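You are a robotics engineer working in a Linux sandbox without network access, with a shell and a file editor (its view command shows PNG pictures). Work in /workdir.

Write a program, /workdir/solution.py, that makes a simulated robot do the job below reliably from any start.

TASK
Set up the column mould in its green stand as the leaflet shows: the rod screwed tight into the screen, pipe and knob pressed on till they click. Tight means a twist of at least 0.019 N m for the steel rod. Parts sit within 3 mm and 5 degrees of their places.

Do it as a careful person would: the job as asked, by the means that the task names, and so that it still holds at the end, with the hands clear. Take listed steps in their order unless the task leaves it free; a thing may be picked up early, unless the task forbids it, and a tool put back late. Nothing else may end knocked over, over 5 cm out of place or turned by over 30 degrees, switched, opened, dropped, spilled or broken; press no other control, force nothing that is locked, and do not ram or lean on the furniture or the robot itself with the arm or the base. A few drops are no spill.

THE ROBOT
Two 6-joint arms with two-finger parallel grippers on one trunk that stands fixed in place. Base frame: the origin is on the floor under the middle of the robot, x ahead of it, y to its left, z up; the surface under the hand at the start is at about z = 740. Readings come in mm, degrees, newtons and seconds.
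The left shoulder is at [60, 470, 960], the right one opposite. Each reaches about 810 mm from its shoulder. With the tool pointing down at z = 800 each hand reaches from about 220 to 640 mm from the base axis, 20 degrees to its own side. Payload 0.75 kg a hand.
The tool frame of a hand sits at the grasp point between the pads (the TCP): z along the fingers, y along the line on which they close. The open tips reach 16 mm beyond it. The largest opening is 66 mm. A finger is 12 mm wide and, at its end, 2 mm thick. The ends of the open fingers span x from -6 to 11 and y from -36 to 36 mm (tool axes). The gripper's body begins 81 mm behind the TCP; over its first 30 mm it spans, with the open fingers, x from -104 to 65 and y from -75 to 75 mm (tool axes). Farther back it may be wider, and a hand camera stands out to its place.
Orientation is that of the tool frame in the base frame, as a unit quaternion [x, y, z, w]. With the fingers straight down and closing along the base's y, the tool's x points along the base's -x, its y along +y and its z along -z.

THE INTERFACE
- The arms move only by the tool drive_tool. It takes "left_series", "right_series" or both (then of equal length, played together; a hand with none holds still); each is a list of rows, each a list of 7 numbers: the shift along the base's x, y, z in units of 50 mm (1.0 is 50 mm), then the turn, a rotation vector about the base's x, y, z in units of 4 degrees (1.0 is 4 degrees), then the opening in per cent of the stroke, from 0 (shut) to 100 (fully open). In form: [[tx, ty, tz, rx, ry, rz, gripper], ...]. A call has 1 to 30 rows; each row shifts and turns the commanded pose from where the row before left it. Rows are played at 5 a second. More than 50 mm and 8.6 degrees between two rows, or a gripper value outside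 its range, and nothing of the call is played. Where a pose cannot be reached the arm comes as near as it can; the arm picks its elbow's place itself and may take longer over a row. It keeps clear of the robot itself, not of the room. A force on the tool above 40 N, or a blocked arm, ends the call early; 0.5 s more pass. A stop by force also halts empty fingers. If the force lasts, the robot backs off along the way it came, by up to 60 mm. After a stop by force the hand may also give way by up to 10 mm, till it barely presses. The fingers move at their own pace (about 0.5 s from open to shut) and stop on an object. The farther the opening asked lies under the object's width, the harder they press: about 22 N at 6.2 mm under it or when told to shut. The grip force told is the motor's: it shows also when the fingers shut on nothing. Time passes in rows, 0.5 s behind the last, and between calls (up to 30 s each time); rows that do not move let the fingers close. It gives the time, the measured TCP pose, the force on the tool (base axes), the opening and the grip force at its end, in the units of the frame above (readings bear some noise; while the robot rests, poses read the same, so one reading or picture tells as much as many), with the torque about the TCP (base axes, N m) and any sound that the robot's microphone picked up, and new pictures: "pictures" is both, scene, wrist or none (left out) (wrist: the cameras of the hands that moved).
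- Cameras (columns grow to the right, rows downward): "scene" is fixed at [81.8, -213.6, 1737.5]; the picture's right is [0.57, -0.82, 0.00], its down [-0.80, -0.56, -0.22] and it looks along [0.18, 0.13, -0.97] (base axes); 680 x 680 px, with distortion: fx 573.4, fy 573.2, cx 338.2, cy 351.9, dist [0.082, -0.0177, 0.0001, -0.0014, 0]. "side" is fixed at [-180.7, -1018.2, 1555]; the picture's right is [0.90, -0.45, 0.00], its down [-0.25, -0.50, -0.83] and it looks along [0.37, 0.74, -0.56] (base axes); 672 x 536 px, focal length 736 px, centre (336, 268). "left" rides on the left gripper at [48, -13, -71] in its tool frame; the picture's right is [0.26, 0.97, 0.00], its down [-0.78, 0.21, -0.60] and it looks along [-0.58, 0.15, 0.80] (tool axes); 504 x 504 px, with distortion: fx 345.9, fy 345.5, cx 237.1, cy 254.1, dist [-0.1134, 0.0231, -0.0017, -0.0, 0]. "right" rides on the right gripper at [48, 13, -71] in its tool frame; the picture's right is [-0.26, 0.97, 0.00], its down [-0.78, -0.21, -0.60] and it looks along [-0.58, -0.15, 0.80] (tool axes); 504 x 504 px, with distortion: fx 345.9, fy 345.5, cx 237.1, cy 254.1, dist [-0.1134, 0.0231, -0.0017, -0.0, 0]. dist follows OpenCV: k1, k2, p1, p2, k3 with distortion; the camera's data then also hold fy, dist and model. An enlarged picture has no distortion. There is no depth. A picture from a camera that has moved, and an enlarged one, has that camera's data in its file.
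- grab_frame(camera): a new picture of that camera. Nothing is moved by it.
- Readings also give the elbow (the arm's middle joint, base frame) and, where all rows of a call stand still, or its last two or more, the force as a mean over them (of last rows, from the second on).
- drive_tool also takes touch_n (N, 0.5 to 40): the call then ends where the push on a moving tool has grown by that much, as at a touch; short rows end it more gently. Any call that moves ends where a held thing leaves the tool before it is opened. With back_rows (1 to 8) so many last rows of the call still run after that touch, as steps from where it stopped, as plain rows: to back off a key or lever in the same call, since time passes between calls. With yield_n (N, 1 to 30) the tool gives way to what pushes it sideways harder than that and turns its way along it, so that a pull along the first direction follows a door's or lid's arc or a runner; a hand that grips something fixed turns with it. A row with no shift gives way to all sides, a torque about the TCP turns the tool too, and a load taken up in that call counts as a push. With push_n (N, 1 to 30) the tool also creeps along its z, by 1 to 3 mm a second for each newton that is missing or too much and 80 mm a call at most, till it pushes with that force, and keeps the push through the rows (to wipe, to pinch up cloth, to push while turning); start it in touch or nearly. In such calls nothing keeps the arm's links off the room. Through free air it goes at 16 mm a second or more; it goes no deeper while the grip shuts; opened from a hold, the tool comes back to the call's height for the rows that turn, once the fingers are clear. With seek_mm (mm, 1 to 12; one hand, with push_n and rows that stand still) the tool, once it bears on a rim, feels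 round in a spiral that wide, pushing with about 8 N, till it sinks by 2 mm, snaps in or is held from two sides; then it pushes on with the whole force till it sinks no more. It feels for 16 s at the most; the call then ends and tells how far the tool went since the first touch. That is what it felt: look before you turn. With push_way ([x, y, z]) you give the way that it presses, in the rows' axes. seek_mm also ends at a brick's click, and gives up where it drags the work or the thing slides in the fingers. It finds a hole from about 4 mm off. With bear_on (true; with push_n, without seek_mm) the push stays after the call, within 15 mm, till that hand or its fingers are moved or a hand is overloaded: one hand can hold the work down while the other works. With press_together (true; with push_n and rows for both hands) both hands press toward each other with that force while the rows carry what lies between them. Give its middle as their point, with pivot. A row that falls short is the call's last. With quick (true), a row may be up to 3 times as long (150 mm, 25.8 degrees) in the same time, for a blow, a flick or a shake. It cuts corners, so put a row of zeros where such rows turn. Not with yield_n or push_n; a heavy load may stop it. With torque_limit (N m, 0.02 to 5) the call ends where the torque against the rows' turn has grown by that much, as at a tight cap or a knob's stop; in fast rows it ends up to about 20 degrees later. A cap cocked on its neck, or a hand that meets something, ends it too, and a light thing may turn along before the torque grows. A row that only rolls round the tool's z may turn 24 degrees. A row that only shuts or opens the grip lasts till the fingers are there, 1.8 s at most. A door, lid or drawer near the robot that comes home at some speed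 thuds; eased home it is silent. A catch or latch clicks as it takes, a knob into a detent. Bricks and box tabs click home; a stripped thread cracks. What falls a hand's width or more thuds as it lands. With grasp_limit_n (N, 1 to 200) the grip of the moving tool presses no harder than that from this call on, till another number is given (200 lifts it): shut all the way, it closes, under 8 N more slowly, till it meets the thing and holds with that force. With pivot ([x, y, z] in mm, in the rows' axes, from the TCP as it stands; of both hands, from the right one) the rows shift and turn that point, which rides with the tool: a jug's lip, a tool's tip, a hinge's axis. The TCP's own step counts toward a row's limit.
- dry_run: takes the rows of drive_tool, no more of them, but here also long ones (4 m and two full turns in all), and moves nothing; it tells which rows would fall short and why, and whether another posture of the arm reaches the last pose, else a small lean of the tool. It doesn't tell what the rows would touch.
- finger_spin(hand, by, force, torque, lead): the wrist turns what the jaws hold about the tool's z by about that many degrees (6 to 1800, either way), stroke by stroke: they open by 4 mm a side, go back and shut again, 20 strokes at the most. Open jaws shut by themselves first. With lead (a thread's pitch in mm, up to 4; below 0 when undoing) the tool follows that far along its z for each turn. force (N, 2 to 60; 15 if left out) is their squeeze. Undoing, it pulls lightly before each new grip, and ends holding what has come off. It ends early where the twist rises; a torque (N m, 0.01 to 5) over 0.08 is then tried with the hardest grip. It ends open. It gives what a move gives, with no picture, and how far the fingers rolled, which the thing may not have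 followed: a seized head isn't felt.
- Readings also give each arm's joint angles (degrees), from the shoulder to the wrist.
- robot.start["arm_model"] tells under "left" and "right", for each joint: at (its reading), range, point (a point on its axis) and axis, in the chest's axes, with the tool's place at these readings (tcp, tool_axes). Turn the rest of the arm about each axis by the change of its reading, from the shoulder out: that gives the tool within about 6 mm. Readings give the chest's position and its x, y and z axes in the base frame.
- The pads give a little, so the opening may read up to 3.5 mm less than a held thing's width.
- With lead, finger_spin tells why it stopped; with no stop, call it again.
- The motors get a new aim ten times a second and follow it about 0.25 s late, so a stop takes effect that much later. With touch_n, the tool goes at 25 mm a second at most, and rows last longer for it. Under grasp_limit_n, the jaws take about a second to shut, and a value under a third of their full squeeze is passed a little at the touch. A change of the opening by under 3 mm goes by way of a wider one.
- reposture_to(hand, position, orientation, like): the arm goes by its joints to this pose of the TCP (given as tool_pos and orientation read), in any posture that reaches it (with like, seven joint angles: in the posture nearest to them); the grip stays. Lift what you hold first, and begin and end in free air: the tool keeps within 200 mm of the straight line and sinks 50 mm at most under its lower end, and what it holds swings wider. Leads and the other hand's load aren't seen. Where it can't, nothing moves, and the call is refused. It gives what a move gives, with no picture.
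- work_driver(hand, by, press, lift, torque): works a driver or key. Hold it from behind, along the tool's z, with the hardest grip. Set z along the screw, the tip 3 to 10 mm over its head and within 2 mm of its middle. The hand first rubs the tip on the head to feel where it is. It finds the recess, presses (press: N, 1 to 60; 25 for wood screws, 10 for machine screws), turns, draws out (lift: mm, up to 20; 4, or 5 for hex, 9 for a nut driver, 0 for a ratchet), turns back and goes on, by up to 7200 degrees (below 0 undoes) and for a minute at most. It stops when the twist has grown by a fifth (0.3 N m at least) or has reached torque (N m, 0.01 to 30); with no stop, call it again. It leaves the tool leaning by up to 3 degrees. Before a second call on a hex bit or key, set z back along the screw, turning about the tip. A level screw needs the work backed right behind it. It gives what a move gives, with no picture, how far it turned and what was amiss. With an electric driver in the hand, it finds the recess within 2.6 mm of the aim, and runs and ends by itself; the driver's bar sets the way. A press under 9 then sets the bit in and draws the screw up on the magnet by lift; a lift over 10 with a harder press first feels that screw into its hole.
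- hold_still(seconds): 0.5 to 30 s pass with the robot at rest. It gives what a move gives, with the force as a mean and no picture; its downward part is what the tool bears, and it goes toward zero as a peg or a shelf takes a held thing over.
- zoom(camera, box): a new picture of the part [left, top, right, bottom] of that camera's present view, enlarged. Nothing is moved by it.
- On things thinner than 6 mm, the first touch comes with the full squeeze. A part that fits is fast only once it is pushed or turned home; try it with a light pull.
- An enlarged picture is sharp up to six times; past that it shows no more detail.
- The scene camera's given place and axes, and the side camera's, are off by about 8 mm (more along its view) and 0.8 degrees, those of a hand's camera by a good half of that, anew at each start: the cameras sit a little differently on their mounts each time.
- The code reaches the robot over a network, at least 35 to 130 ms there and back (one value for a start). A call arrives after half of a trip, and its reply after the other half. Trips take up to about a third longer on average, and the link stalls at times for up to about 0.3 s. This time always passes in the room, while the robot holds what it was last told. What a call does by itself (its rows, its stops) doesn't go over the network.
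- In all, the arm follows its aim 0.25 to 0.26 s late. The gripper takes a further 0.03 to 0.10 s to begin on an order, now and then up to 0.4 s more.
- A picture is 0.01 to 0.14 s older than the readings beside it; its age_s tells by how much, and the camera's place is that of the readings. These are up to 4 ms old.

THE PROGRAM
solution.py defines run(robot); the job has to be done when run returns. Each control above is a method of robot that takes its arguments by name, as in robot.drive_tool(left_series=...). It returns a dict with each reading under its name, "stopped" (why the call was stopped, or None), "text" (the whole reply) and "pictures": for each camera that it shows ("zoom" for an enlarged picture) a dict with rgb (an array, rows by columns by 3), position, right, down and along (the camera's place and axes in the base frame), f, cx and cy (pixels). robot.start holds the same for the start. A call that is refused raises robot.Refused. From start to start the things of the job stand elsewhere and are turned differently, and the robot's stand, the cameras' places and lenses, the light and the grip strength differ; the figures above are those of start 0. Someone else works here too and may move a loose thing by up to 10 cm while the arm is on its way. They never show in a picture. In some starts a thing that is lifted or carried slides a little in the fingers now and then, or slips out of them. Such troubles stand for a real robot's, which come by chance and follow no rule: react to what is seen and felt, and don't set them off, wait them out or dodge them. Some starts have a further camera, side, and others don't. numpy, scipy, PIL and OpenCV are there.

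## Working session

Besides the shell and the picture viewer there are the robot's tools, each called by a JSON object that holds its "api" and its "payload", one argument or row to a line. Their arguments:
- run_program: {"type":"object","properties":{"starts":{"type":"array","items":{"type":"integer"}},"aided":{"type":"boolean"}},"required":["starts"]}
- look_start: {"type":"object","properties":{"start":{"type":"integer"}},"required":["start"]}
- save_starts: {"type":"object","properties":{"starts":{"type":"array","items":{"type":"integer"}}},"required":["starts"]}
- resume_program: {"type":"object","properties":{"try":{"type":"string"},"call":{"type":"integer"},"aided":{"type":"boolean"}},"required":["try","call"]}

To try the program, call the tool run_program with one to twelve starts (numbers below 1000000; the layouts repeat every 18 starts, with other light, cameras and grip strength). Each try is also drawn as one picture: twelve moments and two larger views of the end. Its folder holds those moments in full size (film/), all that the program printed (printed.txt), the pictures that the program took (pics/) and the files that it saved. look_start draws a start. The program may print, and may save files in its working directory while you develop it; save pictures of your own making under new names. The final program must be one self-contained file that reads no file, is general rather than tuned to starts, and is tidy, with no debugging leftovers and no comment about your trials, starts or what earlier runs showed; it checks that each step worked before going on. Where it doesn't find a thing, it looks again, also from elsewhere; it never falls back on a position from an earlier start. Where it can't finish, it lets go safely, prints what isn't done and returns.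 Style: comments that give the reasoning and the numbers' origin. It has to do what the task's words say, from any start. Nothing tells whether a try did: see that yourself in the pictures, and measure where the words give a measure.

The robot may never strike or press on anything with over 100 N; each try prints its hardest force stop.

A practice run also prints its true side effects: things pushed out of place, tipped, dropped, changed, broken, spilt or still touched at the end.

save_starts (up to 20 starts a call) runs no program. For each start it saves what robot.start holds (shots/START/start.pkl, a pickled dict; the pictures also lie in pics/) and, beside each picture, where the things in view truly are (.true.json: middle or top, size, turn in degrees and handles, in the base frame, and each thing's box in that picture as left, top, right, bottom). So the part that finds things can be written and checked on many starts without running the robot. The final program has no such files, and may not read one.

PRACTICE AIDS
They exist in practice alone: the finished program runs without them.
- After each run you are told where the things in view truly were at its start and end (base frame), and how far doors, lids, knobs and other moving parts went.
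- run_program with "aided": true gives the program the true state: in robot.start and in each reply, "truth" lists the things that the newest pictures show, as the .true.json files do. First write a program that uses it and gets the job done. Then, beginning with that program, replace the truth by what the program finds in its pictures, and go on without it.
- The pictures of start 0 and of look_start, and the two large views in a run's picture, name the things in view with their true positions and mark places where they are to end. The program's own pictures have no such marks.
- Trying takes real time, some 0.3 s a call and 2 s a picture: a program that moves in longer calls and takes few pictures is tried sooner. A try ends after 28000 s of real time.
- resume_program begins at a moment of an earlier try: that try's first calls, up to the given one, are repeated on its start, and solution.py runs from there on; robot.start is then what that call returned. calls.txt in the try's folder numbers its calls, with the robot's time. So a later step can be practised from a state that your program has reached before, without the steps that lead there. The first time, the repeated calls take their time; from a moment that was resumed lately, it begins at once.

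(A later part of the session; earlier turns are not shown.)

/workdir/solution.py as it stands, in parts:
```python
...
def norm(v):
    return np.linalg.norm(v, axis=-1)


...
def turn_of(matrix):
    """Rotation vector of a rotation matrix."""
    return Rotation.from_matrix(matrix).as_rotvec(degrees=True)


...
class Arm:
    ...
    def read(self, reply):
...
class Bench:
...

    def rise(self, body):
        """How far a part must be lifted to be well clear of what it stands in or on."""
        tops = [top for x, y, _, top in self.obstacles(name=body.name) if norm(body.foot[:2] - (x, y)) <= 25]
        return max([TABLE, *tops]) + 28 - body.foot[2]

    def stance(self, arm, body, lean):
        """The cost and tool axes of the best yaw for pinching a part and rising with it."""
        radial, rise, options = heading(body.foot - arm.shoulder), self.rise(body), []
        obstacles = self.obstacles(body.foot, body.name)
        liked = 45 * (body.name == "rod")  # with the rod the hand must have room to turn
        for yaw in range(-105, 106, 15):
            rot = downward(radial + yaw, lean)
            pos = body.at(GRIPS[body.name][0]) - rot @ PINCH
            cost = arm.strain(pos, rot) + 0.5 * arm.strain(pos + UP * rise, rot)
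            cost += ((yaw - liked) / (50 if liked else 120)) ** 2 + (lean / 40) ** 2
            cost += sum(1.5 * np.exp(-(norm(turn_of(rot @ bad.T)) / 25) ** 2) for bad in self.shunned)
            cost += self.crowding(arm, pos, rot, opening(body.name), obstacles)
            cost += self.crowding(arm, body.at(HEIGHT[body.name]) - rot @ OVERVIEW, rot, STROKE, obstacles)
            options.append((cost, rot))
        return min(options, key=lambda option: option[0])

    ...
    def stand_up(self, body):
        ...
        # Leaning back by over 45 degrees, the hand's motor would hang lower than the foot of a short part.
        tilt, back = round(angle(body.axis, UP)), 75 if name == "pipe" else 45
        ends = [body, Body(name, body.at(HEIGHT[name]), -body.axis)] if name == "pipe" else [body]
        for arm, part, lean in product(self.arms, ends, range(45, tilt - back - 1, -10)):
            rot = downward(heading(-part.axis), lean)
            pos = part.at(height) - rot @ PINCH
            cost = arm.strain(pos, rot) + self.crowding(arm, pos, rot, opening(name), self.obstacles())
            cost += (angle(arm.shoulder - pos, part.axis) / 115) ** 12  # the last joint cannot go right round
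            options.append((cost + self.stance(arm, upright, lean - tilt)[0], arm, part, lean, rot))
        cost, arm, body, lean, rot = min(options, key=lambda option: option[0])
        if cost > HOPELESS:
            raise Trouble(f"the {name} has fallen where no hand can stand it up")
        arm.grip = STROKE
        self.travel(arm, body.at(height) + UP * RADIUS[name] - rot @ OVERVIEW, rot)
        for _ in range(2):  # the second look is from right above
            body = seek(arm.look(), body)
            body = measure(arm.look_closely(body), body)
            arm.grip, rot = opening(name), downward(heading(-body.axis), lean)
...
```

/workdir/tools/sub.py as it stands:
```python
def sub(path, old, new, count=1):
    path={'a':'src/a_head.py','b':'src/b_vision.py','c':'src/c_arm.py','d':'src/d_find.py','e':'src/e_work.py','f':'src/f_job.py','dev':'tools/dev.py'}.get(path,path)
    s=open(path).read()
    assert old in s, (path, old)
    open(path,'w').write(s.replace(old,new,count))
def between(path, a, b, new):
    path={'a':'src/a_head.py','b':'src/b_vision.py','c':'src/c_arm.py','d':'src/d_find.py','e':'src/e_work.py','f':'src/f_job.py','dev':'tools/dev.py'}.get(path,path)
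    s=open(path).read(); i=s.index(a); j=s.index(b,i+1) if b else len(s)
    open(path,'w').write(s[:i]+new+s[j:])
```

```bash
cd /workdir && cat src/b_vision.py; cat tools/dev.py
```

```text
# ---------------------------------------------------------------- pictures

ON_EDGE = 0.15  # the match of a point that is 2 px from a clear edge, or right on a faint one


class View:
    """A picture with its camera's model."""

    def __init__(self, picture):
        self.rgb = np.ascontiguousarray(picture["rgb"], np.uint8)
        self.pos = np.array(picture["position"], float)
        self.axes = Rotation.from_matrix([picture[k] for k in ("right", "down", "along")]).as_matrix()
        self.f = np.array([picture["f"], picture.get("fy", picture["f"])], float)
        self.centre = np.array([picture["cx"], picture["cy"]]) - 0.5  # counted from the first pixel's middle
        self.dist = np.array(picture.get("dist", np.zeros(5)), float)
        self.size = np.array(self.rgb.shape[1::-1])
        self.smooth = cv2.GaussianBlur(self.rgb.astype(np.float32), (0, 0), 0.7)
        self.blind = np.zeros(self.rgb.shape[:2], np.uint8)  # 1 where a finger is in the way

    def project(self, points):
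        local = (np.asarray(points, float) - self.pos) @ self.axes.T
        depth = np.maximum(local[..., 2], 1.0)
        x, y = local[..., 0] / depth, local[..., 1] / depth
        k1, k2, p1, p2, k3 = self.dist
        r2 = np.minimum(x * x + y * y, 2.0)  # the lens model only holds within the picture
        k = 1 + r2 * (k1 + r2 * (k2 + r2 * k3))
        bent = [x * k + 2 * p1 * x * y + p2 * (r2 + 2 * x * x), y * k + p1 * (r2 + 2 * y * y) + 2 * p2 * x * y]
        return np.stack(bent, -1) * self.f + self.centre

    def scale(self, point):
        """Pixels to the millimetre at a point."""
        return self.f[0] / max((point - self.pos) @ self.axes[2], 20.0)

    def box(self, bodies):
        """The square of the picture that frames these parts; an enlargement is sharp up to six times."""
        pixels = np.clip(self.project(np.vstack([body.surface(margin=6) for body in bodies])), 0, self.size)
        half = np.clip(np.ptp(pixels, axis=0).max() / 2, self.size[0] / 12, self.size.min() / 2)
        middle = np.clip((pixels.min(0) + pixels.max(0)) / 2, half, self.size - half)
        return [int(v) for v in (*(middle - half), *(middle + half))]

    def sample(self, image, pixels):
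        at = np.rint(np.clip(pixels, 0, self.size - 1)).astype(int)
        return image[at[..., 1], at[..., 0]]

    def shows(self, pixels):
        inside = ((pixels > 3) & (pixels < self.size - 4)).all(-1)
        return inside & (self.sample(self.blind, pixels) == 0)

    def normals(self, points, tangents):
        """Where edge points lie in the picture, and the edges' normals there."""
        pixels = self.project(points)
        return pixels, unit(self.project(points + 0.1 * tangents) - pixels)[:, ::-1] * [1, -1]

    def effects(self, points, tangents, motions):
        """How far (px) each motion takes each edge point across its edge."""
        pixels, normals = self.normals(points, tangents)
        return np.stack([((self.project(points + 1e-3 * m) - pixels) * normals).sum(1) * 1e3 for m in motions], 1)

    def edges_along(self, pixels, normals, reach):
        """Along each normal: how far off (px) the clearest colour steps lie, and how clear (0 to 1)."""
        steps = np.arange(-reach - 3.5, reach + 3.51, 0.5)
        line = 0
        for aside in (-2, 0, 2):
            start = pixels + aside * normals[:, ::-1] * [1, -1]
            at = (start[:, None] + steps[:, None] * normals[:, None]).astype(np.float32)
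            line = line + cv2.remap(self.smooth, at[..., 0], at[..., 1], cv2.INTER_CUBIC,
                                    borderMode=cv2.BORDER_REPLICATE) / 3
        slope = norm(line[:, 2:] - line[:, :-2])
        before, here, after = slope[:, 5:-7], slope[:, 6:-6], slope[:, 7:-5]
        # An edge stands out from the slope 3 px away, a shadow does not; grain reaches 2 grey levels.
        rise = np.maximum(here - np.minimum(slope[:, :-12], slope[:, 12:]) - 2, 0) * (here >= after) * (here > before)
        vertex = np.clip(0.25 * (before - after) / np.minimum(before - 2 * here + after, -1e-6), -0.25, 0.25)
        best = np.argsort(-rise, 1)[:, :2 + reach // 4]
        return np.take_along_axis(steps[7:-7] + vertex, best, 1), np.take_along_axis(rise / (rise + 4), best, 1)

    def likely_shifts(self, points, tangents, slack, depth_slack, count=3):
        """The shifts, within the slack (mm), that best lay a set of edge points on edges."""
        middle = points.mean(0)
        scale, sight = self.scale(middle), unit(middle - self.pos)
        pixels, normals = self.normals(points, tangents)
        step = max(1.5, slack * scale / 16)
        soft = cv2.GaussianBlur(np.sqrt(self.smooth), (0, 0), 0.8 * step)  # the root lifts dark edges
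        du, dv = (cv2.Sobel(soft, -1, *order) * step for order in ((1, 0), (0, 1)))
        side = np.arange(-np.ceil(slack * scale / step), slack * scale / step + 1) * step / scale
        across = np.stack(np.meshgrid(side, side), -1).reshape(-1, 2) @ self.axes[:2]
        growth = norm(self.project(points + sight) - pixels).mean()
        layers = int(min(6, np.ceil(depth_slack * growth / step)))
        shifts = np.vstack([across + d * sight for d in np.linspace(-depth_slack, depth_slack, 2 * layers + 1)])
        at = self.project(points + shifts[:, None])
        du, dv = self.sample(du, at), self.sample(dv, at)
        normals = normals.astype(np.float32)
        over = norm(du * normals[:, :1] + dv * normals[:, 1:])
        along = norm(du * normals[:, 1:] - dv * normals[:, :1])
        score = ((over - along) / (over + along + 4) * self.shows(at)).sum(1)
        found = []
        for _ in range(count):
            best = score.argmax()
            found.append(shifts[best])
            score[norm(at[:, ::8] - at[best, ::8]).mean(1) < 2.5 * step] = -np.inf
        return found


def section_edges(section, eye):
    """Edge points of a solid of revolution seen from eye, in its own axes.

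    Gives points, tangents and whether each is an outline (one face turned to the eye and one away)
    rather than a crease, which only shows by its shading.
    """
    along = np.roll(section, -1, 0) - section
    way = unit(along)
    around = (np.arange(96) + 0.5) * 2 * np.pi / 96
    far, bearing = np.hypot(*eye[:2]), np.arctan2(eye[1], eye[0])
    facing = (way[:, 1:] * (far * np.cos(around - bearing) - section[:, :1])
              - way[:, :1] * (eye[2] - section[:, 1:])) > 0
    rows = []
    for i, (r, h) in enumerate(section):
        bend = np.degrees(np.arctan2(way[i - 1, 0] * way[i, 1] - way[i - 1, 1] * way[i, 0], way[i - 1] @ way[i]))
        outline = (facing[i] != facing[i - 1]) & (bend > 0)
        keep = (outline | (facing[i] & facing[i - 1] & (abs(bend) > 35))) & (r > 0)
        c, s = np.cos(around[keep]), np.sin(around[keep])
        rows.append(np.c_[r * c, r * s, h + 0 * c, -s, c, 0 * c, outline[keep]])
        if way[i, 1] > 0.1 and norm(along[i]) > 3:
            graze = (r + way[i, 0] / way[i, 1] * (eye[2] - h)) / max(far, 1e-6)
            count = int(norm(along[i]))
            rs, hs = (section[i] + (np.arange(count)[:, None] + 0.5) / count * along[i]).T
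            for sign in (1, -1) if abs(graze) < 1 else ():
                c, s = np.cos(bearing + sign * np.arccos(graze)), np.sin(bearing + sign * np.arccos(graze))
                rest = np.tile([way[i, 0] * c, way[i, 0] * s, way[i, 1], 1], (count, 1))
                rows.append(np.c_[rs * c, rs * s, hs, rest])
    rows = np.vstack(rows)
    return rows[:, :3], rows[:, 3:6], rows[:, 6] > 0


def hides(body, eye, points):
    """Which points the body's rings and cones hide from the eye; a hit within 0.6 mm is the point's own face."""
    axes = basis(body.axis)
    p = (points - body.foot) @ axes.T
    length, d = norm(eye - points), unit(eye - points) @ axes.T
    hit = np.zeros(len(p), bool)
    for section in SECTIONS[body.name]:
        for (r0, h0), (r1, h1) in zip(section, np.roll(section, -1, 0)):
            if h0 == h1:
                t = (h0 - p[:, 2]) / (d[:, 2] + 1e-12)
                r = norm(p[:, :2] + t[:, None] * d[:, :2])
                hit |= (t > 0.6) & (t < length) & ((r - r0) * (r - r1) < 0)
            elif max(r0, r1) > 0:
                k = (r1 - r0) / (h1 - h0)
                r = r0 + k * (p[:, 2] - h0)
                a = (d[:, :2] ** 2).sum(1) - (k * d[:, 2]) ** 2 + 1e-12
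                b = (p[:, :2] * d[:, :2]).sum(1) - k * d[:, 2] * r
                square = b * b - a * ((p[:, :2] ** 2).sum(1) - r * r)
                for sign in (1, -1):
                    t = (sign * np.sqrt(np.maximum(square, 0)) - b) / a
                    h = p[:, 2] + t * d[:, 2]
                    hit |= (square > 1e-3) & (t > 0.6) & (t < length) & ((h - h0) * (h - h1) < 0)
    return hit


def visible_edges(view, body, others):
    """Like section_edges, in the base frame, for what neither the part itself nor the others hide."""
    axes = basis(body.axis)
    eye = axes @ (view.pos - body.foot)
    points, tangents, outline = map(np.concatenate, zip(*(section_edges(s, eye) for s in EDGED[body.name])))
    # The screen's boss is a hexagon: good for hiding things, but not round.
    keep = (body.name != "screen") | (np.abs(norm(points[:, :2]) - 7.9) > 0.1)
    points, tangents = points @ axes + body.foot, tangents @ axes
    pixels = view.project(points)
    keep &= view.shows(pixels)
    # One point for each 4 px of edge, so that near and far count by their size in the picture.
    keep[1:] &= np.diff(np.cumsum(norm(np.diff(pixels, axis=0))) // 4, prepend=-1) > 0
    for solid in (body, *others):
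        keep[keep] = ~hides(solid, view.pos, points[keep])
    return points[keep], tangents[keep], outline[keep]


def edge_step(view, points, tangents, weights, motions, reach, trust, expected):
    """The amounts of some motions that best lay edge points on the picture's edges within reach (px).

    trust (1 / spread) and expected tell what is known of the amounts beforehand. Rims have several
    edges side by side, so robust least squares start from many guesses. Also gives each point's match.
    """
    offsets, clear = view.edges_along(*view.normals(points, tangents), reach)
    effect, prior = view.effects(points, tangents, motions), np.diag(trust ** 2)
    weights = weights * min(1, 50 / weights.sum())  # neighbouring points err together
    scatter = np.linalg.cholesky(np.linalg.inv(effect.T @ effect / len(points) / (reach / 4) ** 2 + prior))
    steps = np.random.default_rng(0).normal(size=(1 + 5 * (reach - 2), len(trust))) @ scatter.T
    steps[0] = 0
    for spread in np.geomspace(max(reach / 3, 1), 0.8, 7):
        miss = offsets - (steps @ effect.T)[..., None]
        match = clear / (1 + (miss / spread) ** 2)
        aims, match = offsets[np.arange(len(points)), match.argmax(2)], match.max(2)
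        weighted = effect.T * (weights * match ** 2)[:, None]
        pull = weighted @ aims[..., None] + (prior @ expected)[:, None]
        steps = np.linalg.solve(weighted @ effect + prior, pull)[..., 0]
    best = np.argmax(match @ weights - norm((steps - expected) * trust) ** 2)
    return steps[best], match[best]


def first_guesses(view, guess, others, pivot, slack, height, tilt):
    """Yields the guess, upright and then tilted each way, shifted to where it meets most edges."""
    u, v, _ = basis(guess.axis)
    for way in (0 * u, u, -u, v, -v) if tilt > 1 else (0 * u,):
        body = guess.turned(tilt * way, guess.at(pivot))
        points, tangents, outline = visible_edges(view, body, others)
        some = np.flatnonzero(outline)[::max(1, outline.sum() // 70)]
        if len(some):
            yield from map(body.moved, view.likely_shifts(points[some], tangents[some], slack, height))


def fit(view, guess, others=(), slack=4.0, height=None, tilt=3.0):
    """Fits a part's edges to a picture. Gives the body and the share of its outline that matched.

    slack and height (mm) and tilt (degrees) say how far off the guess may be; others may hide it.
    """
    height = slack if height is None else height
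    trust = 1 / np.array([slack, slack, height, tilt, tilt])
    points, _, outline = visible_edges(view, guess, others)
    least = max(12, outline.sum() / 2)  # a pose that hides most of the outline would match too easily
    if outline.sum() < least:
        return guess, 0.0
    pivot = guess.offset(points[outline].mean(0))[1]
    best, best_score, best_share = guess, 0, 0.0
    for count, body in enumerate(first_guesses(view, guess, others, pivot, slack, height, tilt), 1):
        for reach in (14, 8, 4, 2):
            points, tangents, outline = visible_edges(view, body, others)
            if outline.sum() < least:
                break
            axes, middle, weights = basis(body.axis), body.at(pivot), np.where(outline, 1.0, 0.2)
            back = np.r_[axes @ (guess.at(pivot) - middle), axes[:2] @ np.degrees(np.cross(body.axis, guess.axis))]
            step, match = edge_step(view, points, tangents, weights, body.motions(points, pivot), reach, trust, back)
            body = body.turned(step[3:] @ axes[:2], middle).moved(step[:3] @ axes)
        else:
            score = np.average(match, weights=weights) - 0.01 * norm(back * trust) ** 2
            if score > best_score:
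                best, best_score, best_share = body, score, np.mean(match[outline] > ON_EDGE)
        if count % 3 == 0 and best_share > 0.95 - 0.015 * count:  # good enough to spare the other tilts
            break
    return best, best_share


def doubt(view, body, others):
    """The variance (square mm) that a fit would leave in the place of the body's top.

    Errors of neighbouring edge points go together, so each is taken to be as bad as 2 px.
    """
    points, tangents, outline = visible_edges(view, body, others)
    effect = view.effects(points, tangents, body.motions(points, HEIGHT[body.name]))[outline] / 2
    return np.trace(np.linalg.inv(effect.T @ effect + np.diag([0.02, 0.02, 0.02, 0.3, 0.3]))[:3, :3])

# ================= development hooks (not in the final program)
import pickle, time, os, builtins, traceback
np.set_printoptions(precision=1, suppress=True, linewidth=200)
DEV = dict(calls=0, base=0, t=0, stop=None, troubles=0, max_troubles=4)
_out = open('out.txt', 'w')
class Halt(BaseException): pass
def log(*a):
    builtins.print(f"[{DEV['calls']}]", *a, file=_out, flush=True)
def print(*a):
    log(*a, f"(t={DEV['t']})")
    s = ' '.join(map(str, a))
    if s.startswith('Trouble with'):
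        log(''.join(traceback.format_exc().splitlines(True)[3::2][:-1]).replace('  File "', '').replace('\n', ' | ')[-400:] if False else [f.name for f in traceback.extract_tb(__import__('sys').exc_info()[2]) if f.name != 'w'])
        DEV['troubles'] += 1
        if DEV['troubles'] > DEV['max_troubles']: raise Halt()
    if DEV['stop'] and s.startswith('Done: ' + DEV['stop']): raise Halt()
def truth(r):
    return {t['name'].split()[-1]: t for t in r.get('truth', [])}
def tbody(T, n):
    return Body(n, np.array([*T[n]['centre'][:2], T[n]['foot_top_z'][0]], float), UP)
def tstr(*names):
    T = DEV.get('T', {})
    return '; '.join(f"{n} {T[n]['centre'][:2]} z{T[n]['foot_top_z'][0]} t{T[n]['tilt']} y{T[n]['yaw']}" for n in names if n in T)
def draw(view, body, others, im):
    p, t, o = visible_edges(view, body, others)
    if len(p):
        px, nr = view.normals(p, t); off, st = view.edges_along(px, nr, 2)
        for a, g, k in zip(px, (st / (1 + (off / .8) ** 2)).max(1) > 0.15, o):
            cv2.circle(im, tuple(np.rint(a * 16).astype(int)), 12 if k else 6, (255, 255, 0) if g else (255, 0, 255), -1, cv2.LINE_AA, 4)
    return int(o.sum())
def canvas(view):
    return (255 * (view.rgb[..., ::-1] / 255) ** 0.7).astype(np.uint8).copy()
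_fit = fit
def fit(view, guess, others=(), *a, **k):
    others = list(others)
    body, share = _fit(view, guess, others, *a, **k)
    if view.pos[2] > 1400 and view.f[0] < 1000: return body, share
    if not hasattr(view, 'im'):
        view.im = canvas(view); view.tag = f"v{DEV['calls']:04d}"; view.fits = []
        if os.path.exists(view.tag + '.jpg'): view.tag += 'b'
    n = draw(view, body, others, view.im); cv2.imwrite(view.tag + '.jpg', view.im)
    pack = lambda b: (b.name, b.foot, b.axis)
    view.fits.append((pack(guess), [pack(o) for o in others], a, k, pack(body), share))
    pickle.dump(dict(png=cv2.imencode('.png', view.rgb)[1], blind=cv2.imencode('.png', view.blind)[1], fits=view.fits,
                     **{n: getattr(view, n) for n in ('pos', 'axes', 'f', 'centre', 'dist')}), open(view.tag + '.pkl', 'wb'))
    log(f"   fit {body.name} {body.foot} tilt {np.degrees(body.axis[:2])} q {share:.2f} n {n} moved {body.foot - guess.foot} | {tstr('stand' if 'mould' in body.name else body.name)}")
    return body, share
class Spy:
    def __init__(self, robot):
        self._r = robot; self.start = robot.start; self.Refused = robot.Refused; self.last = robot.start; DEV['T'] = truth(robot.start)
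    def __getattr__(self, name):
        f = getattr(self._r, name)
        def call(**k):
            DEV['calls'] += 1
            r = f(**k); self.last = r; DEV['t'] = r.get('time', DEV['t']); DEV['T'] = truth(r) or DEV['T']
            ex = [l for l in r['text'].split('\n') if not l.startswith(('left_', 'right_', 'left joints', 'right joints', 'chest', 'time'))]
            if name in ('grab_frame', 'zoom'): ex = [l for l in ex if 'heard' in l]
            if ex or r.get('stopped'): log(f"   !! {name} stopped={r.get('stopped')}", ex)
            if name == 'grab_frame' and k['camera'] == 'scene':
                pickle.dump(dict(pic={**r['pictures']['scene'], 'rgb': cv2.imencode('.png', r['pictures']['scene']['rgb'])[1]}, T=truth(r)), open(f"s{DEV['calls']:04d}.pkl", 'wb'))
            return r
        return call
def hook(cls, name, after):
    f = getattr(cls, name)
    def w(self, *a, **k):
        r = f(self, *a, **k); after(self, r, *a, **k); return r
    setattr(cls, name, w)
def _step(tag):
    def f(a, r, point, *x, **k):
        line = DEV.get('line'); name = a.load.name if a.load else line.name if line else ''
        o, h = line.offset(a.pos + a.rot @ point) if line else (a.pos + a.rot @ point, a.pos[2])
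        log(f"      . {tag} {name} miss {o[:2]} h {h:.1f} push {a.push():.1f} F {np.array(a.reply[a.side + '_ft_force'])} w {a.width} | {tstr(name)}")
    return f
hook(Arm, 'nudge', _step('n')); hook(Arm, 'bear', _step('b'))
_feed = Arm.feed
def feed(a, point, line, height, *x, **k):
    DEV['line'] = line; c = DEV['calls']
    try: r = _feed(a, point, line, height, *x, **k)
    finally: DEV['line'] = None
    name = a.load.name if a.load else line.name
    if DEV['calls'] > c: log(f"  feed {name} to {height}: {r:.1f} n {DEV['calls'] - c} miss {line.offset(a.pos + a.rot @ point)[0][:2]} push {a.push():.1f} | {tstr(name)}")
    return r
Arm.feed = feed
hook(Arm, 'screw', lambda a, r, held, line, *x, **k: log(f"  screw twist {r:.3f} miss {line.offset(a.from_tool(held).foot)[0][:2]} z {a.pos[2]} push {a.push():.1f} | {tstr('rod', 'screen', 'cup')}"))
hook(Arm, 'stir', lambda a, r, *x, **k: log(f"  stir | {tstr('rod', 'screen', 'pipe', 'cup')}"))
hook(Body, 'takes', lambda l, r, b, below, **k: log(f"  takes {b.name} {r} off {l.offset(b.foot)[0][:2]} h {l.offset(b.foot)[1]:.1f}<{below} tilt {angle(b.axis, l.axis):.1f}"))
hook(Arm, 'follow', lambda a, r, poses, *x, **k: log(f"      . move {a.side} {a.pos} err {a.pos - poses[-1][0]} {norm(turn_of(a.rot @ poses[-1][1].T)):.1f} F {np.array(a.reply[a.side + '_ft_force'])}"))
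hook(Arm, 'set_grip', lambda a, r, w: log(f"  grip {a.side} {w:.0f} -> {a.width}"))
hook(Arm, 'level_by', lambda a, r, b: log(f"  skew {a.side} {turn_of(a.skew)}"))
hook(Arm, 'calibrate', lambda a, r: log(f"  calibrate {a.side} {r} {a.camera_place}"))
hook(Bench, 'plan', lambda s, r, a, b=None, *x, **k: any(a is t for t in s.things.values()) and log(f"  plan {a.name} {a.foot[:2]}->{(b or a).foot[:2]} {r[1].side} cost {r[0]:.1f} lean {angle(r[2][:, 2], -UP):.0f} yaw {heading(r[2][:, 1]) - 90 - heading(a.foot - r[1].shoulder):.0f}"))
hook(Bench, 'viewpoint', lambda s, r, arm, pos, rot, body: log(f"  viewpoint {r - pos} yaw {heading(rot[:, 1]) - 90 - heading(pos - arm.shoulder):.0f} doubt {doubt(arm.view(arm.picture, (r, rot)), body, [arm.load.moved(r, rot)]):.2f}"))
hook(Bench, 'check_load', lambda s, r, arm, *x, **k: log(f"  load {arm.load.name} pinch {arm.load.offset(PINCH)[0]} h {arm.load.offset(PINCH)[1]:.1f} axis {np.degrees(np.arcsin(arm.load.axis[:2]))} w {arm.width}"))
hook(Job, 'watch', lambda s, r, arm, m: log(f"  watch off {r.offset(arm.from_tool(arm.load).foot)} moved {r.foot - m.foot} | {tstr('pipe', 'cup', 'screen')}"))
hook(Bench, 'survey', lambda s, r, w: log("  survey", w, 'bias', s.bias[:2], {n: (b.foot[:2] - (DEV['T'][n]['centre'][:2] if n in DEV['T'] else 0)).round().astype(int).tolist() for n, b in s.things.items()}))
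hook(Bench, 'fallen', lambda s, b, name: log('  FALLEN', name, b and (b.at(HEIGHT[name] / 2), round(heading(b.axis))), tstr(name)))
def state(job):
    pack = lambda b: b and (b.name, b.foot.tolist(), b.axis.tolist())
    return dict(calls=DEV['calls'], things={n: pack(b) for n, b in job.things.items()}, built=job.built, bias=job.bias.tolist(),
                extra={k: v for k, v in vars(job).items() if k in ('twists', 'failures')}, sounds=job.sounds,
                arms=[dict(load=pack(a.load), grip=a.grip, **{k: getattr(a, k).tolist() for k in ('aim', 'skew', 'camera_place', 'camera_axes')}) for a in job.arms])
_init = Job.__init__
def _job_init(job, robot):
    _init(job, robot); DEV['job'] = job
    S = DEV.get('resume')
    if S:
        unpack = lambda b: b and Body(b[0], np.array(b[1]), np.array(b[2]))
        DEV['calls'] = S['calls']
        job.things = {n: unpack(b) for n, b in S['things'].items()}; job.built = S['built']; job.before = Colours(View({**DEV['before'], 'rgb': cv2.imdecode(np.frombuffer(__import__('base64').b64decode(DEV['before']['rgb']), np.uint8), 1)}), MIDDLE); job.bias = np.array(S['bias']); vars(job).update(S['extra']); job.sounds[:] = S.get('sounds', ['snap'] * ('pipe' in S['built']))
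        for a, d in zip(job.arms, S['arms']):
            a.load, a.grip = unpack(d['load']), d['grip']
            for k in ('aim', 'skew', 'camera_place', 'camera_axes'): setattr(a, k, np.array(d[k]))
            a.read(robot.start); a.look()
Job.__init__ = _job_init
_print = print
def print(*a):
    if a[0] == 'Done:':
        DEV['done'] = DEV.get('done', 0) + 1
        open(f"state{DEV['done']}.txt", 'w').write(repr({**state(DEV['job']), 'done': DEV['done']}).replace('np.float64', '').replace('np.', ''))
    _print(*a)
_run = run
def run(robot):
    DEV['done'] = DEV.get('resume', {}).get('done', 0)
    try: _run(Spy(robot))
    except Halt: log('HALT')
    except Exception: log(traceback.format_exc()); builtins.print('EXC')
    builtins.print('done', DEV['done'], 'troubles', DEV['troubles'], 'calls', DEV['calls'], 't', DEV['t'], 'cpu', round(time.process_time()))
```

```bash
cd /workdir && python3 - <<'EOF'
exec(open('tools/sub.py').read())
sub('e', '''    def rise(self, body):
''', '''    def aversion(self, rot):
        """The cost of tool axes that are like those with which the present step has failed."""
        return sum(1.5 * np.exp(-(norm(turn_of(rot @ bad.T)) / 25) ** 2) for bad in self.shunned)

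    def rise(self, body):
''')
sub('e', '''            cost += ((yaw - liked) / (50 if liked else 120)) ** 2 + (lean / 40) ** 2
            cost += sum(1.5 * np.exp(-(norm(turn_of(rot @ bad.T)) / 25) ** 2) for bad in self.shunned)
''', '''            cost += ((yaw - liked) / (50 if liked else 120)) ** 2 + (lean / 40) ** 2 + self.aversion(rot)
''')
sub('e', '''            options.append((cost + self.stance(arm, upright, lean - tilt)[0], arm, part, lean, rot))
''', '''            cost += self.aversion(rot) + self.stance(arm, upright, lean - tilt)[0]
            options.append((cost, arm, part, lean, rot))
''')
EOF
cat src/[a-z]_*.py > solution.py && python3 -m py_compile solution.py && awk 'length > 118 {print FILENAME": "FNR}' solution.py; wc -l solution.py; python3 -m pyflakes solution.py 2>&1 | head; cp solution.py old/final3.py; grep -n "DEV\|start[0-9]\|trial" solution.py | head
```

```text
1731 solution.py
python3.13: No module named pyflakes
```

{"api": "run_program", "payload": {
  "starts": [128,129,130,131,132,133,134,135,136,137,138,139],
  "aided": false
}}

```text
start 128: the program ran to its end; ended at 978 s after 752 calls; force stops 0; side effects: none; picture: runs/067_start128/film.png
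truly, at the start (base frame, mm): iron stand middle [520.0, -86.0, 752.0], turned 2.0 degrees; end cup middle [648.0, 33.0, 753.0], turned 3.0 degrees; flower screen middle [565.0, -432.0, 751.0], turned 160.0 degrees; rod guide middle [388.0, -149.0, 750.0], turned -177.0 degrees; pouring collar middle [462.0, 194.0, 760.0], turned -71.0 degrees; steel rod middle [499.0, -249.0, 843.0], turned -92.0 degrees; mould pipe middle [558.0, 43.0, 795.0], turned -173.0 degrees; pull knob middle [365.0, -328.0, 751.0], turned 117.0 degrees; rod holder middle [499.0, -249.0, 764.0], turned -92.0 degrees
truly, at the end (base frame, mm): iron stand middle [396.0, -90.0, 752.0], turned 2.0 degrees; end cup middle [396.0, -89.0, 767.0], turned 12.0 degrees; flower screen middle [397.0, -89.0, 769.0], turned -159.0 degrees; rod guide middle [396.0, -89.0, 869.0], turned -173.0 degrees; pouring collar middle [396.0, -89.0, 891.0], turned -34.0 degrees; steel rod middle [397.0, -89.0, 863.0], turned 72.0 degrees; mould pipe middle [396.0, -89.0, 813.0], turned -137.0 degrees; pull knob middle [397.0, -89.0, 949.0], turned -160.0 degrees; rod holder middle [499.0, -249.0, 764.0], turned -92.0 degrees
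Done: finding the stand
Done: bringing the stand within reach
Done: the cup in the stand
Done: the screen in the cup
Done: the rod in the screen
Done: the rod screwed tight
Done: the pipe in the cup
Done: the pipe clicked home
Done: the guide on the pipe
Done: the pipe still fast under the guide
Done: the collar in the guide
Done: the pipe still fast under the collar
Done: the knob on the rod
Done: pipe and knob clicked home

start 129: the program ran to its end; ended at 887 s after 687 calls; force stops 0; side effects: none; picture: runs/067_start129/film.png
truly, at the start (base frame, mm): iron stand middle [419.0, 3.0, 752.0], turned -86.0 degrees; end cup middle [277.0, 57.0, 753.0], turned -159.0 degrees; flower screen middle [443.0, -142.0, 751.0], turned -19.0 degrees; rod guide middle [392.0, -310.0, 750.0], turned 89.0 degrees; pouring collar middle [303.0, 180.0, 760.0], turned -100.0 degrees; steel rod middle [539.0, -170.0, 843.0], turned -100.0 degrees; mould pipe middle [436.0, 149.0, 795.0], turned -25.0 degrees; pull knob middle [258.0, -81.0, 751.0], turned 78.0 degrees; rod holder middle [539.0, -170.0, 764.0], turned -100.0 degrees
truly, at the end (base frame, mm): iron stand middle [346.0, -61.0, 752.0], turned -80.0 degrees; end cup middle [346.0, -61.0, 767.0], turned 133.0 degrees; flower screen middle [347.0, -62.0, 769.0], turned 54.0 degrees; rod guide middle [347.0, -61.0, 869.0], turned 120.0 degrees; pouring collar middle [346.0, -61.0, 891.0], turned -50.0 degrees; steel rod middle [347.0, -61.0, 863.0], turned 111.0 degrees; mould pipe middle [346.0, -61.0, 813.0], turned 6.0 degrees; pull knob middle [347.0, -61.0, 949.0], turned 102.0 degrees
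Done: finding the stand
Done: bringing the stand within reach
Done: the cup in the stand
Done: the screen in the cup
Done: the rod in the screen
Done: the rod screwed tight
Done: the pipe in the cup
Done: the pipe clicked home
Done: the guide on the pipe
Done: the pipe still fast under the guide
Done: the collar in the guide
Done: the pipe still fast under the collar
Done: the knob on the rod
Done: pipe and knob clicked home

start 130: the program ran to its end; ended at 881 s after 692 calls; force stops 0; side effects: none; picture: runs/067_start130/film.png
truly, at the start (base frame, mm): iron stand middle [535.0, 41.0, 752.0], turned 89.0 degrees; end cup middle [368.0, 162.0, 753.0], turned 18.0 degrees; flower screen middle [299.0, -231.0, 751.0], turned -180.0 degrees; rod guide middle [450.0, -97.0, 750.0], turned 51.0 degrees; pouring collar middle [576.0, 176.0, 760.0], turned -44.0 degrees; steel rod middle [561.0, -142.0, 843.0], turned -98.0 degrees; mould pipe middle [478.0, 202.0, 795.0], turned 149.0 degrees; pull knob middle [336.0, 41.0, 751.0], turned -154.0 degrees; rod holder middle [561.0, -142.0, 764.0], turned -98.0 degrees
truly, at the end (base frame, mm): iron stand middle [366.0, -72.0, 752.0], turned 84.0 degrees; end cup middle [366.0, -72.0, 767.0], turned -71.0 degrees; flower screen middle [367.0, -73.0, 769.0], turned -144.0 degrees; rod guide middle [366.0, -73.0, 869.0], turned 42.0 degrees; pouring collar middle [366.0, -72.0, 891.0], turned -74.0 degrees; steel rod middle [367.0, -73.0, 863.0], turned 125.0 degrees; mould pipe middle [366.0, -72.0, 813.0], turned 171.0 degrees; pull knob middle [367.0, -73.0, 949.0], turned -113.0 degrees
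Done: finding the stand
Done: bringing the stand within reach
Done: the cup in the stand
Done: the screen in the cup
Done: the rod in the screen
Done: the rod screwed tight
Done: the pipe in the cup
Done: the pipe clicked home
Done: the guide on the pipe
Done: the pipe still fast under the guide
Done: the collar in the guide
Done: the pipe still fast under the collar
Done: the knob on the rod
Done: pipe and knob clicked home

start 131: the program ran to its end; ended at 908 s after 732 calls; force stops 0; side effects: none; picture: runs/067_start131/film.png
truly, at the start (base frame, mm): iron stand middle [457.0, 19.0, 752.0], turned 169.0 degrees; end cup middle [316.0, -73.0, 753.0], turned -75.0 degrees; flower screen middle [417.0, -312.0, 751.0], turned -47.0 degrees; rod guide middle [318.0, -181.0, 750.0], turned 105.0 degrees; pouring collar middle [405.0, 264.0, 760.0], turned 122.0 degrees; steel rod middle [438.0, -178.0, 843.0], turned -124.0 degrees; mould pipe middle [321.0, 83.0, 795.0], turned -156.0 degrees; pull knob middle [614.0, -70.0, 751.0], turned -53.0 degrees; rod holder middle [438.0, -178.0, 764.0], turned -124.0 degrees; column mould leaflet middle [788.0, -176.0, 873.0], turned -98.0 degrees
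truly, at the end (base frame, mm): iron stand middle [343.0, -42.0, 752.0], turned 176.0 degrees; end cup middle [343.0, -42.0, 767.0], turned -127.0 degrees; flower screen middle [343.0, -43.0, 769.0], turned 62.0 degrees; rod guide middle [344.0, -43.0, 869.0], turned 143.0 degrees; pouring collar middle [344.0, -43.0, 891.0], turned 153.0 degrees; steel rod middle [343.0, -43.0, 863.0], turned 102.0 degrees; mould pipe middle [343.0, -42.0, 813.0], turned -118.0 degrees; pull knob middle [343.0, -43.0, 949.0], turned -27.0 degrees; rod holder middle [437.0, -179.0, 764.0], turned -124.0 degrees
Done: finding the stand
Done: bringing the stand within reach
Trouble with the cup in the stand: the cup is not seen where it should be
Done: the cup in the stand
Done: the screen in the cup
Done: the rod in the screen
Done: the rod screwed tight
Done: the pipe in the cup
Done: the pipe clicked home
Done: the guide on the pipe
Done: the pipe still fast under the guide
Done: the collar in the guide
Done: the pipe still fast under the collar
Done: the knob on the rod
Done: pipe and knob clicked home

start 132: the program ran to its end; ended at 940 s after 722 calls; force stops 0; side effects: none; picture: runs/067_start132/film.png
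truly, at the start (base frame, mm): iron stand middle [594.0, -55.0, 752.0], turned -89.0 degrees; end cup middle [405.0, -169.0, 753.0], turned -85.0 degrees; flower screen middle [361.0, -268.0, 751.0], turned 102.0 degrees; rod guide middle [411.0, -350.0, 750.0], turned 75.0 degrees; pouring collar middle [458.0, 69.0, 760.0], turned 126.0 degrees; steel rod middle [562.0, -225.0, 843.0], turned -116.0 degrees; mould pipe middle [527.0, 183.0, 795.0], turned -100.0 degrees; pull knob middle [596.0, -375.0, 751.0], turned -19.0 degrees; rod holder middle [562.0, -225.0, 764.0], turned -116.0 degrees
truly, at the end (base frame, mm): iron stand middle [402.0, -90.0, 752.0], turned -79.0 degrees; end cup middle [402.0, -91.0, 767.0], turned -81.0 degrees; flower screen middle [402.0, -91.0, 769.0], turned 50.0 degrees; rod guide middle [402.0, -90.0, 869.0], turned 101.0 degrees; pouring collar middle [401.0, -89.0, 891.0], turned 70.0 degrees; steel rod middle [402.0, -91.0, 863.0], turned -23.0 degrees; mould pipe middle [402.0, -91.0, 813.0], turned -169.0 degrees; pull knob middle [402.0, -91.0, 949.0], turned 19.0 degrees; rod holder middle [561.0, -225.0, 764.0], turned -116.0 degrees
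Done: finding the stand
Trouble with bringing the stand within reach: stopped in row 23 (right hand): the held thing left the tool; the commanded pose is now the measured one
Done: bringing the stand within reach
Done: the cup in the stand
Done: the screen in the cup
Done: the rod in the screen
Done: the rod screwed tight
Done: the pipe in the cup
Done: the pipe clicked home
Done: the guide on the pipe
Done: the pipe still fast under the guide
Done: the collar in the guide
Done: the pipe still fast under the collar
Done: the knob on the rod
Done: pipe and knob clicked home

start 133: the program ran to its end; ended at 831 s after 684 calls; force stops 0; side effects: none; picture: runs/067_start133/film.png
truly, at the start (base frame, mm): iron stand middle [427.0, 49.0, 752.0], turned -88.0 degrees; end cup middle [262.0, -113.0, 753.0], turned -35.0 degrees; flower screen middle [265.0, -227.0, 751.0], turned -101.0 degrees; rod guide middle [405.0, -303.0, 750.0], turned 107.0 degrees; pouring collar middle [585.0, 140.0, 760.0], turned -109.0 degrees; steel rod middle [421.0, -99.0, 843.0], turned -72.0 degrees; mould pipe middle [570.0, 242.0, 795.0], turned 97.0 degrees; pull knob middle [529.0, -185.0, 751.0], turned 37.0 degrees; rod holder middle [421.0, -100.0, 764.0], turned -72.0 degrees
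truly, at the end (base frame, mm): iron stand middle [300.0, -7.0, 752.0], turned -96.0 degrees; end cup middle [300.0, -7.0, 767.0], turned -31.0 degrees; flower screen middle [300.0, -7.0, 769.0], turned -32.0 degrees; rod guide middle [300.0, -7.0, 869.0], turned 171.0 degrees; pouring collar middle [300.0, -8.0, 891.0], turned -141.0 degrees; steel rod middle [300.0, -7.0, 863.0], turned -161.0 degrees; mould pipe middle [300.0, -7.0, 813.0], turned 62.0 degrees; pull knob middle [300.0, -8.0, 949.0], turned 66.0 degrees
Done: finding the stand
Done: bringing the stand within reach
Done: the cup in the stand
Done: the screen in the cup
Done: the rod in the screen
Done: the rod screwed tight
Done: the pipe in the cup
Done: the pipe clicked home
Done: the guide on the pipe
Done: the pipe still fast under the guide
Done: the collar in the guide
Done: the pipe still fast under the collar
Done: the knob on the rod
Done: pipe and knob clicked home

start 134: the program ran to its end; ended at 859 s after 658 calls; force stops 0; side effects: none; picture: runs/067_start134/film.png
truly, at the start (base frame, mm): iron stand middle [288.0, -54.0, 752.0], turned 114.0 degrees; end cup middle [440.0, 46.0, 753.0], turned -88.0 degrees; flower screen middle [365.0, 135.0, 751.0], turned -171.0 degrees; rod guide middle [388.0, -366.0, 750.0], turned 148.0 degrees; pouring collar middle [343.0, 249.0, 760.0], turned -16.0 degrees; steel rod middle [404.0, -213.0, 843.0], turned -100.0 degrees; mould pipe middle [435.0, -104.0, 795.0], turned 56.0 degrees; pull knob middle [309.0, -215.0, 751.0], turned 167.0 degrees; rod holder middle [404.0, -213.0, 764.0], turned -100.0 degrees; column mould leaflet middle [614.0, -38.0, 873.0], turned -88.0 degrees
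truly, at the end (base frame, mm): iron stand middle [288.0, -53.0, 752.0], turned 114.0 degrees; end cup middle [288.0, -53.0, 767.0], turned -102.0 degrees; flower screen middle [288.0, -53.0, 769.0], turned -179.0 degrees; rod guide middle [288.0, -52.0, 869.0], turned -167.0 degrees; pouring collar middle [287.0, -52.0, 891.0], turned -104.0 degrees; steel rod middle [288.0, -53.0, 863.0], turned 112.0 degrees; mould pipe middle [288.0, -53.0, 813.0], turned 80.0 degrees; pull knob middle [288.0, -52.0, 949.0], turned -131.0 degrees; rod holder middle [402.0, -214.0, 764.0], turned -100.0 degrees
Done: finding the stand
Done: bringing the stand within reach
Trouble with the cup in the stand: the cup is not seen where it should be
Done: the cup in the stand
Done: the screen in the cup
Done: the rod in the screen
Done: the rod screwed tight
Done: the pipe in the cup
Done: the pipe clicked home
Done: the guide on the pipe
Done: the pipe still fast under the guide
Done: the collar in the guide
Done: the pipe still fast under the collar
Done: the knob on the rod
Done: pipe and knob clicked home

start 135: the program ran to its end; ended at 902 s after 704 calls; force stops 0; side effects: none; picture: runs/067_start135/film.png
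truly, at the start (base frame, mm): iron stand middle [532.0, -97.0, 752.0], turned -127.0 degrees; end cup middle [379.0, -32.0, 753.0], turned 88.0 degrees; flower screen middle [363.0, -268.0, 751.0], turned -140.0 degrees; rod guide middle [541.0, -398.0, 750.0], turned -133.0 degrees; pouring collar middle [418.0, 162.0, 760.0], turned 52.0 degrees; steel rod middle [596.0, -273.0, 843.0], turned -115.0 degrees; mould pipe middle [318.0, -164.0, 795.0], turned -48.0 degrees; pull knob middle [461.0, -311.0, 751.0], turned -77.0 degrees; rod holder middle [596.0, -273.0, 764.0], turned -115.0 degrees
truly, at the end (base frame, mm): iron stand middle [352.0, -57.0, 752.0], turned -124.0 degrees; end cup middle [352.0, -57.0, 767.0], turned -42.0 degrees; flower screen middle [351.0, -57.0, 769.0], turned 22.0 degrees; rod guide middle [352.0, -57.0, 869.0], turned -102.0 degrees; pouring collar middle [352.0, -57.0, 891.0], turned 93.0 degrees; steel rod middle [351.0, -57.0, 863.0], turned -88.0 degrees; mould pipe middle [352.0, -57.0, 813.0], turned -88.0 degrees; pull knob middle [352.0, -58.0, 949.0], turned -44.0 degrees; rod holder middle [595.0, -274.0, 764.0], turned -115.0 degrees
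Done: finding the stand
Trouble with bringing the stand within reach: stopped in row 5 (right hand): the held thing left the tool; the commanded pose is now the measured one
Done: bringing the stand within reach
Done: the cup in the stand
Done: the screen in the cup
Done: the rod in the screen
Done: the rod screwed tight
Done: the pipe in the cup
Done: the pipe clicked home
Done: the guide on the pipe
Done: the pipe still fast under the guide
Done: the collar in the guide
Done: the pipe still fast under the collar
Done: the knob on the rod
Done: pipe and knob clicked home

start 136: the program ran to its end; ended at 886 s after 692 calls; force stops 0; side effects: none; picture: runs/067_start136/film.png
truly, at the start (base frame, mm): iron stand middle [314.0, 166.0, 752.0], turned 99.0 degrees; end cup middle [264.0, -96.0, 753.0], turned -9.0 degrees; flower screen middle [454.0, -111.0, 751.0], turned 144.0 degrees; rod guide middle [585.0, -296.0, 750.0], turned -90.0 degrees; pouring collar middle [555.0, 75.0, 760.0], turned 4.0 degrees; steel rod middle [447.0, -304.0, 843.0], turned -81.0 degrees; mould pipe middle [302.0, -187.0, 795.0], turned -146.0 degrees; pull knob middle [337.0, -293.0, 751.0], turned -36.0 degrees; column mould leaflet middle [730.0, 21.0, 873.0], turned -86.0 degrees; rod holder middle [447.0, -304.0, 764.0], turned -81.0 degrees
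truly, at the end (base frame, mm): iron stand middle [307.0, -47.0, 752.0], turned 101.0 degrees; end cup middle [308.0, -46.0, 767.0], turned 62.0 degrees; flower screen middle [307.0, -47.0, 769.0], turned 75.0 degrees; rod guide middle [308.0, -47.0, 869.0], turned -48.0 degrees; pouring collar middle [308.0, -46.0, 891.0], turned -20.0 degrees; steel rod middle [307.0, -47.0, 863.0], turned 15.0 degrees; mould pipe middle [308.0, -46.0, 813.0], turned -65.0 degrees; pull knob middle [308.0, -47.0, 949.0], turned 21.0 degrees; rod holder middle [444.0, -304.0, 764.0], turned -81.0 degrees
Done: finding the stand
Done: bringing the stand within reach
Done: the cup in the stand
Done: the screen in the cup
Done: the rod in the screen
Done: the rod screwed tight
Done: the pipe in the cup
Done: the pipe clicked home
Done: the guide on the pipe
Done: the pipe still fast under the guide
Done: the collar in the guide
Done: the pipe still fast under the collar
Done: the knob on the rod
Done: pipe and knob clicked home

start 137: the program ran to its end; ended at 876 s after 675 calls; force stops 0; side effects: none; picture: runs/067_start137/film.png
truly, at the start (base frame, mm): iron stand middle [327.0, 44.0, 752.0], turned 102.0 degrees; end cup middle [314.0, -121.0, 753.0], turned -103.0 degrees; flower screen middle [256.0, -340.0, 751.0], turned -76.0 degrees; rod guide middle [423.0, -90.0, 750.0], turned -93.0 degrees; pouring collar middle [342.0, 225.0, 760.0], turned 122.0 degrees; steel rod middle [452.0, -242.0, 843.0], turned -119.0 degrees; mould pipe middle [482.0, 135.0, 795.0], turned -173.0 degrees; pull knob middle [258.0, -211.0, 751.0], turned -130.0 degrees; rod holder middle [452.0, -242.0, 764.0], turned -119.0 degrees; column mould leaflet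 middle [704.0, -91.0, 873.0], turned -72.0 degrees
truly, at the end (base frame, mm): iron stand middle [294.0, -65.0, 752.0], turned 103.0 degrees; end cup middle [294.0, -65.0, 767.0], turned -110.0 degrees; flower screen middle [293.0, -66.0, 769.0], turned -37.0 degrees; rod guide middle [293.0, -65.0, 869.0], turned -63.0 degrees; pouring collar middle [294.0, -65.0, 891.0], turned 36.0 degrees; steel rod middle [293.0, -66.0, 863.0], turned 7.0 degrees; mould pipe middle [294.0, -65.0, 813.0], turned 166.0 degrees; pull knob middle [293.0, -66.0, 949.0], turned 162.0 degrees; rod holder middle [451.0, -242.0, 764.0], turned -119.0 degrees
Done: finding the stand
Done: bringing the stand within reach
Done: the cup in the stand
Done: the screen in the cup
Done: the rod in the screen
Done: the rod screwed tight
Done: the pipe in the cup
Done: the pipe clicked home
Done: the guide on the pipe
Done: the pipe still fast under the guide
Done: the collar in the guide
Done: the pipe still fast under the collar
Done: the knob on the rod
Done: pipe and knob clicked home

start 138: the program ran to its end; ended at 882 s after 680 calls; force stops 0; side effects: none; picture: runs/067_start138/film.png
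truly, at the start (base frame, mm): iron stand middle [500.0, -54.0, 752.0], turned -90.0 degrees; end cup middle [491.0, 249.0, 753.0], turned -1.0 degrees; flower screen middle [439.0, 109.0, 751.0], turned -139.0 degrees; rod guide middle [398.0, -315.0, 750.0], turned 126.0 degrees; pouring collar middle [546.0, 82.0, 760.0], turned -47.0 degrees; steel rod middle [488.0, -197.0, 843.0], turned -91.0 degrees; mould pipe middle [285.0, 84.0, 795.0], turned 70.0 degrees; pull knob middle [336.0, -155.0, 751.0], turned -111.0 degrees; rod holder middle [488.0, -197.0, 764.0], turned -91.0 degrees
truly, at the end (base frame, mm): iron stand middle [313.0, -48.0, 752.0], turned -88.0 degrees; end cup middle [313.0, -48.0, 767.0], turned -48.0 degrees; flower screen middle [314.0, -48.0, 769.0], turned 31.0 degrees; rod guide middle [313.0, -48.0, 869.0], turned 165.0 degrees; pouring collar middle [312.0, -47.0, 891.0], turned -73.0 degrees; steel rod middle [314.0, -48.0, 863.0], turned -97.0 degrees; mould pipe middle [313.0, -48.0, 813.0], turned 116.0 degrees; pull knob middle [314.0, -48.0, 949.0], turned -162.0 degrees; rod holder middle [489.0, -197.0, 764.0], turned -91.0 degrees
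Done: finding the stand
Done: bringing the stand within reach
Done: the cup in the stand
Done: the screen in the cup
Done: the rod in the screen
Done: the rod screwed tight
Done: the pipe in the cup
Done: the pipe clicked home
Done: the guide on the pipe
Done: the pipe still fast under the guide
Done: the collar in the guide
Done: the pipe still fast under the collar
Done: the knob on the rod
Done: pipe and knob clicked home

start 139: the program ran to its end; ended at 975 s after 765 calls; force stops 0; side effects: none; picture: runs/067_start139/film.png
truly, at the start (base frame, mm): iron stand middle [425.0, -71.0, 752.0], turned -81.0 degrees; end cup middle [326.0, 74.0, 753.0], turned -83.0 degrees; flower screen middle [561.0, 85.0, 751.0], turned 18.0 degrees; rod guide middle [405.0, -279.0, 750.0], turned 175.0 degrees; pouring collar middle [279.0, 187.0, 760.0], turned -23.0 degrees; steel rod middle [518.0, -253.0, 843.0], turned -73.0 degrees; mould pipe middle [408.0, 95.0, 795.0], turned 177.0 degrees; pull knob middle [458.0, -387.0, 751.0], turned 83.0 degrees; rod holder middle [518.0, -253.0, 764.0], turned -73.0 degrees
truly, at the end (base frame, mm): iron stand middle [300.0, -52.0, 752.0], turned -82.0 degrees; end cup middle [300.0, -53.0, 767.0], turned -144.0 degrees; flower screen middle [300.0, -54.0, 769.0], turned -90.0 degrees; rod guide middle [300.0, -53.0, 869.0], turned -158.0 degrees; pouring collar middle [299.0, -53.0, 891.0], turned 25.0 degrees; steel rod middle [300.0, -54.0, 863.0], turned -4.0 degrees; mould pipe middle [300.0, -53.0, 813.0], turned -90.0 degrees; pull knob middle [300.0, -54.0, 949.0], turned 132.0 degrees; rod holder middle [519.0, -255.0, 764.0], turned -73.0 degrees
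Done: finding the stand
Done: bringing the stand within reach
Done: the cup in the stand
Done: the screen in the cup
Done: the rod in the screen
Done: the rod screwed tight
Trouble with the pipe in the cup: stopped in row 9 (left hand): the held thing left the tool; the commanded pose is now the measured one
Done: the pipe in the cup
Done: the pipe clicked home
Done: the guide on the pipe
Done: the pipe still fast under the guide
Done: the collar in the guide
Done: the pipe still fast under the collar
Done: the knob on the rod
Done: pipe and knob clicked home
```

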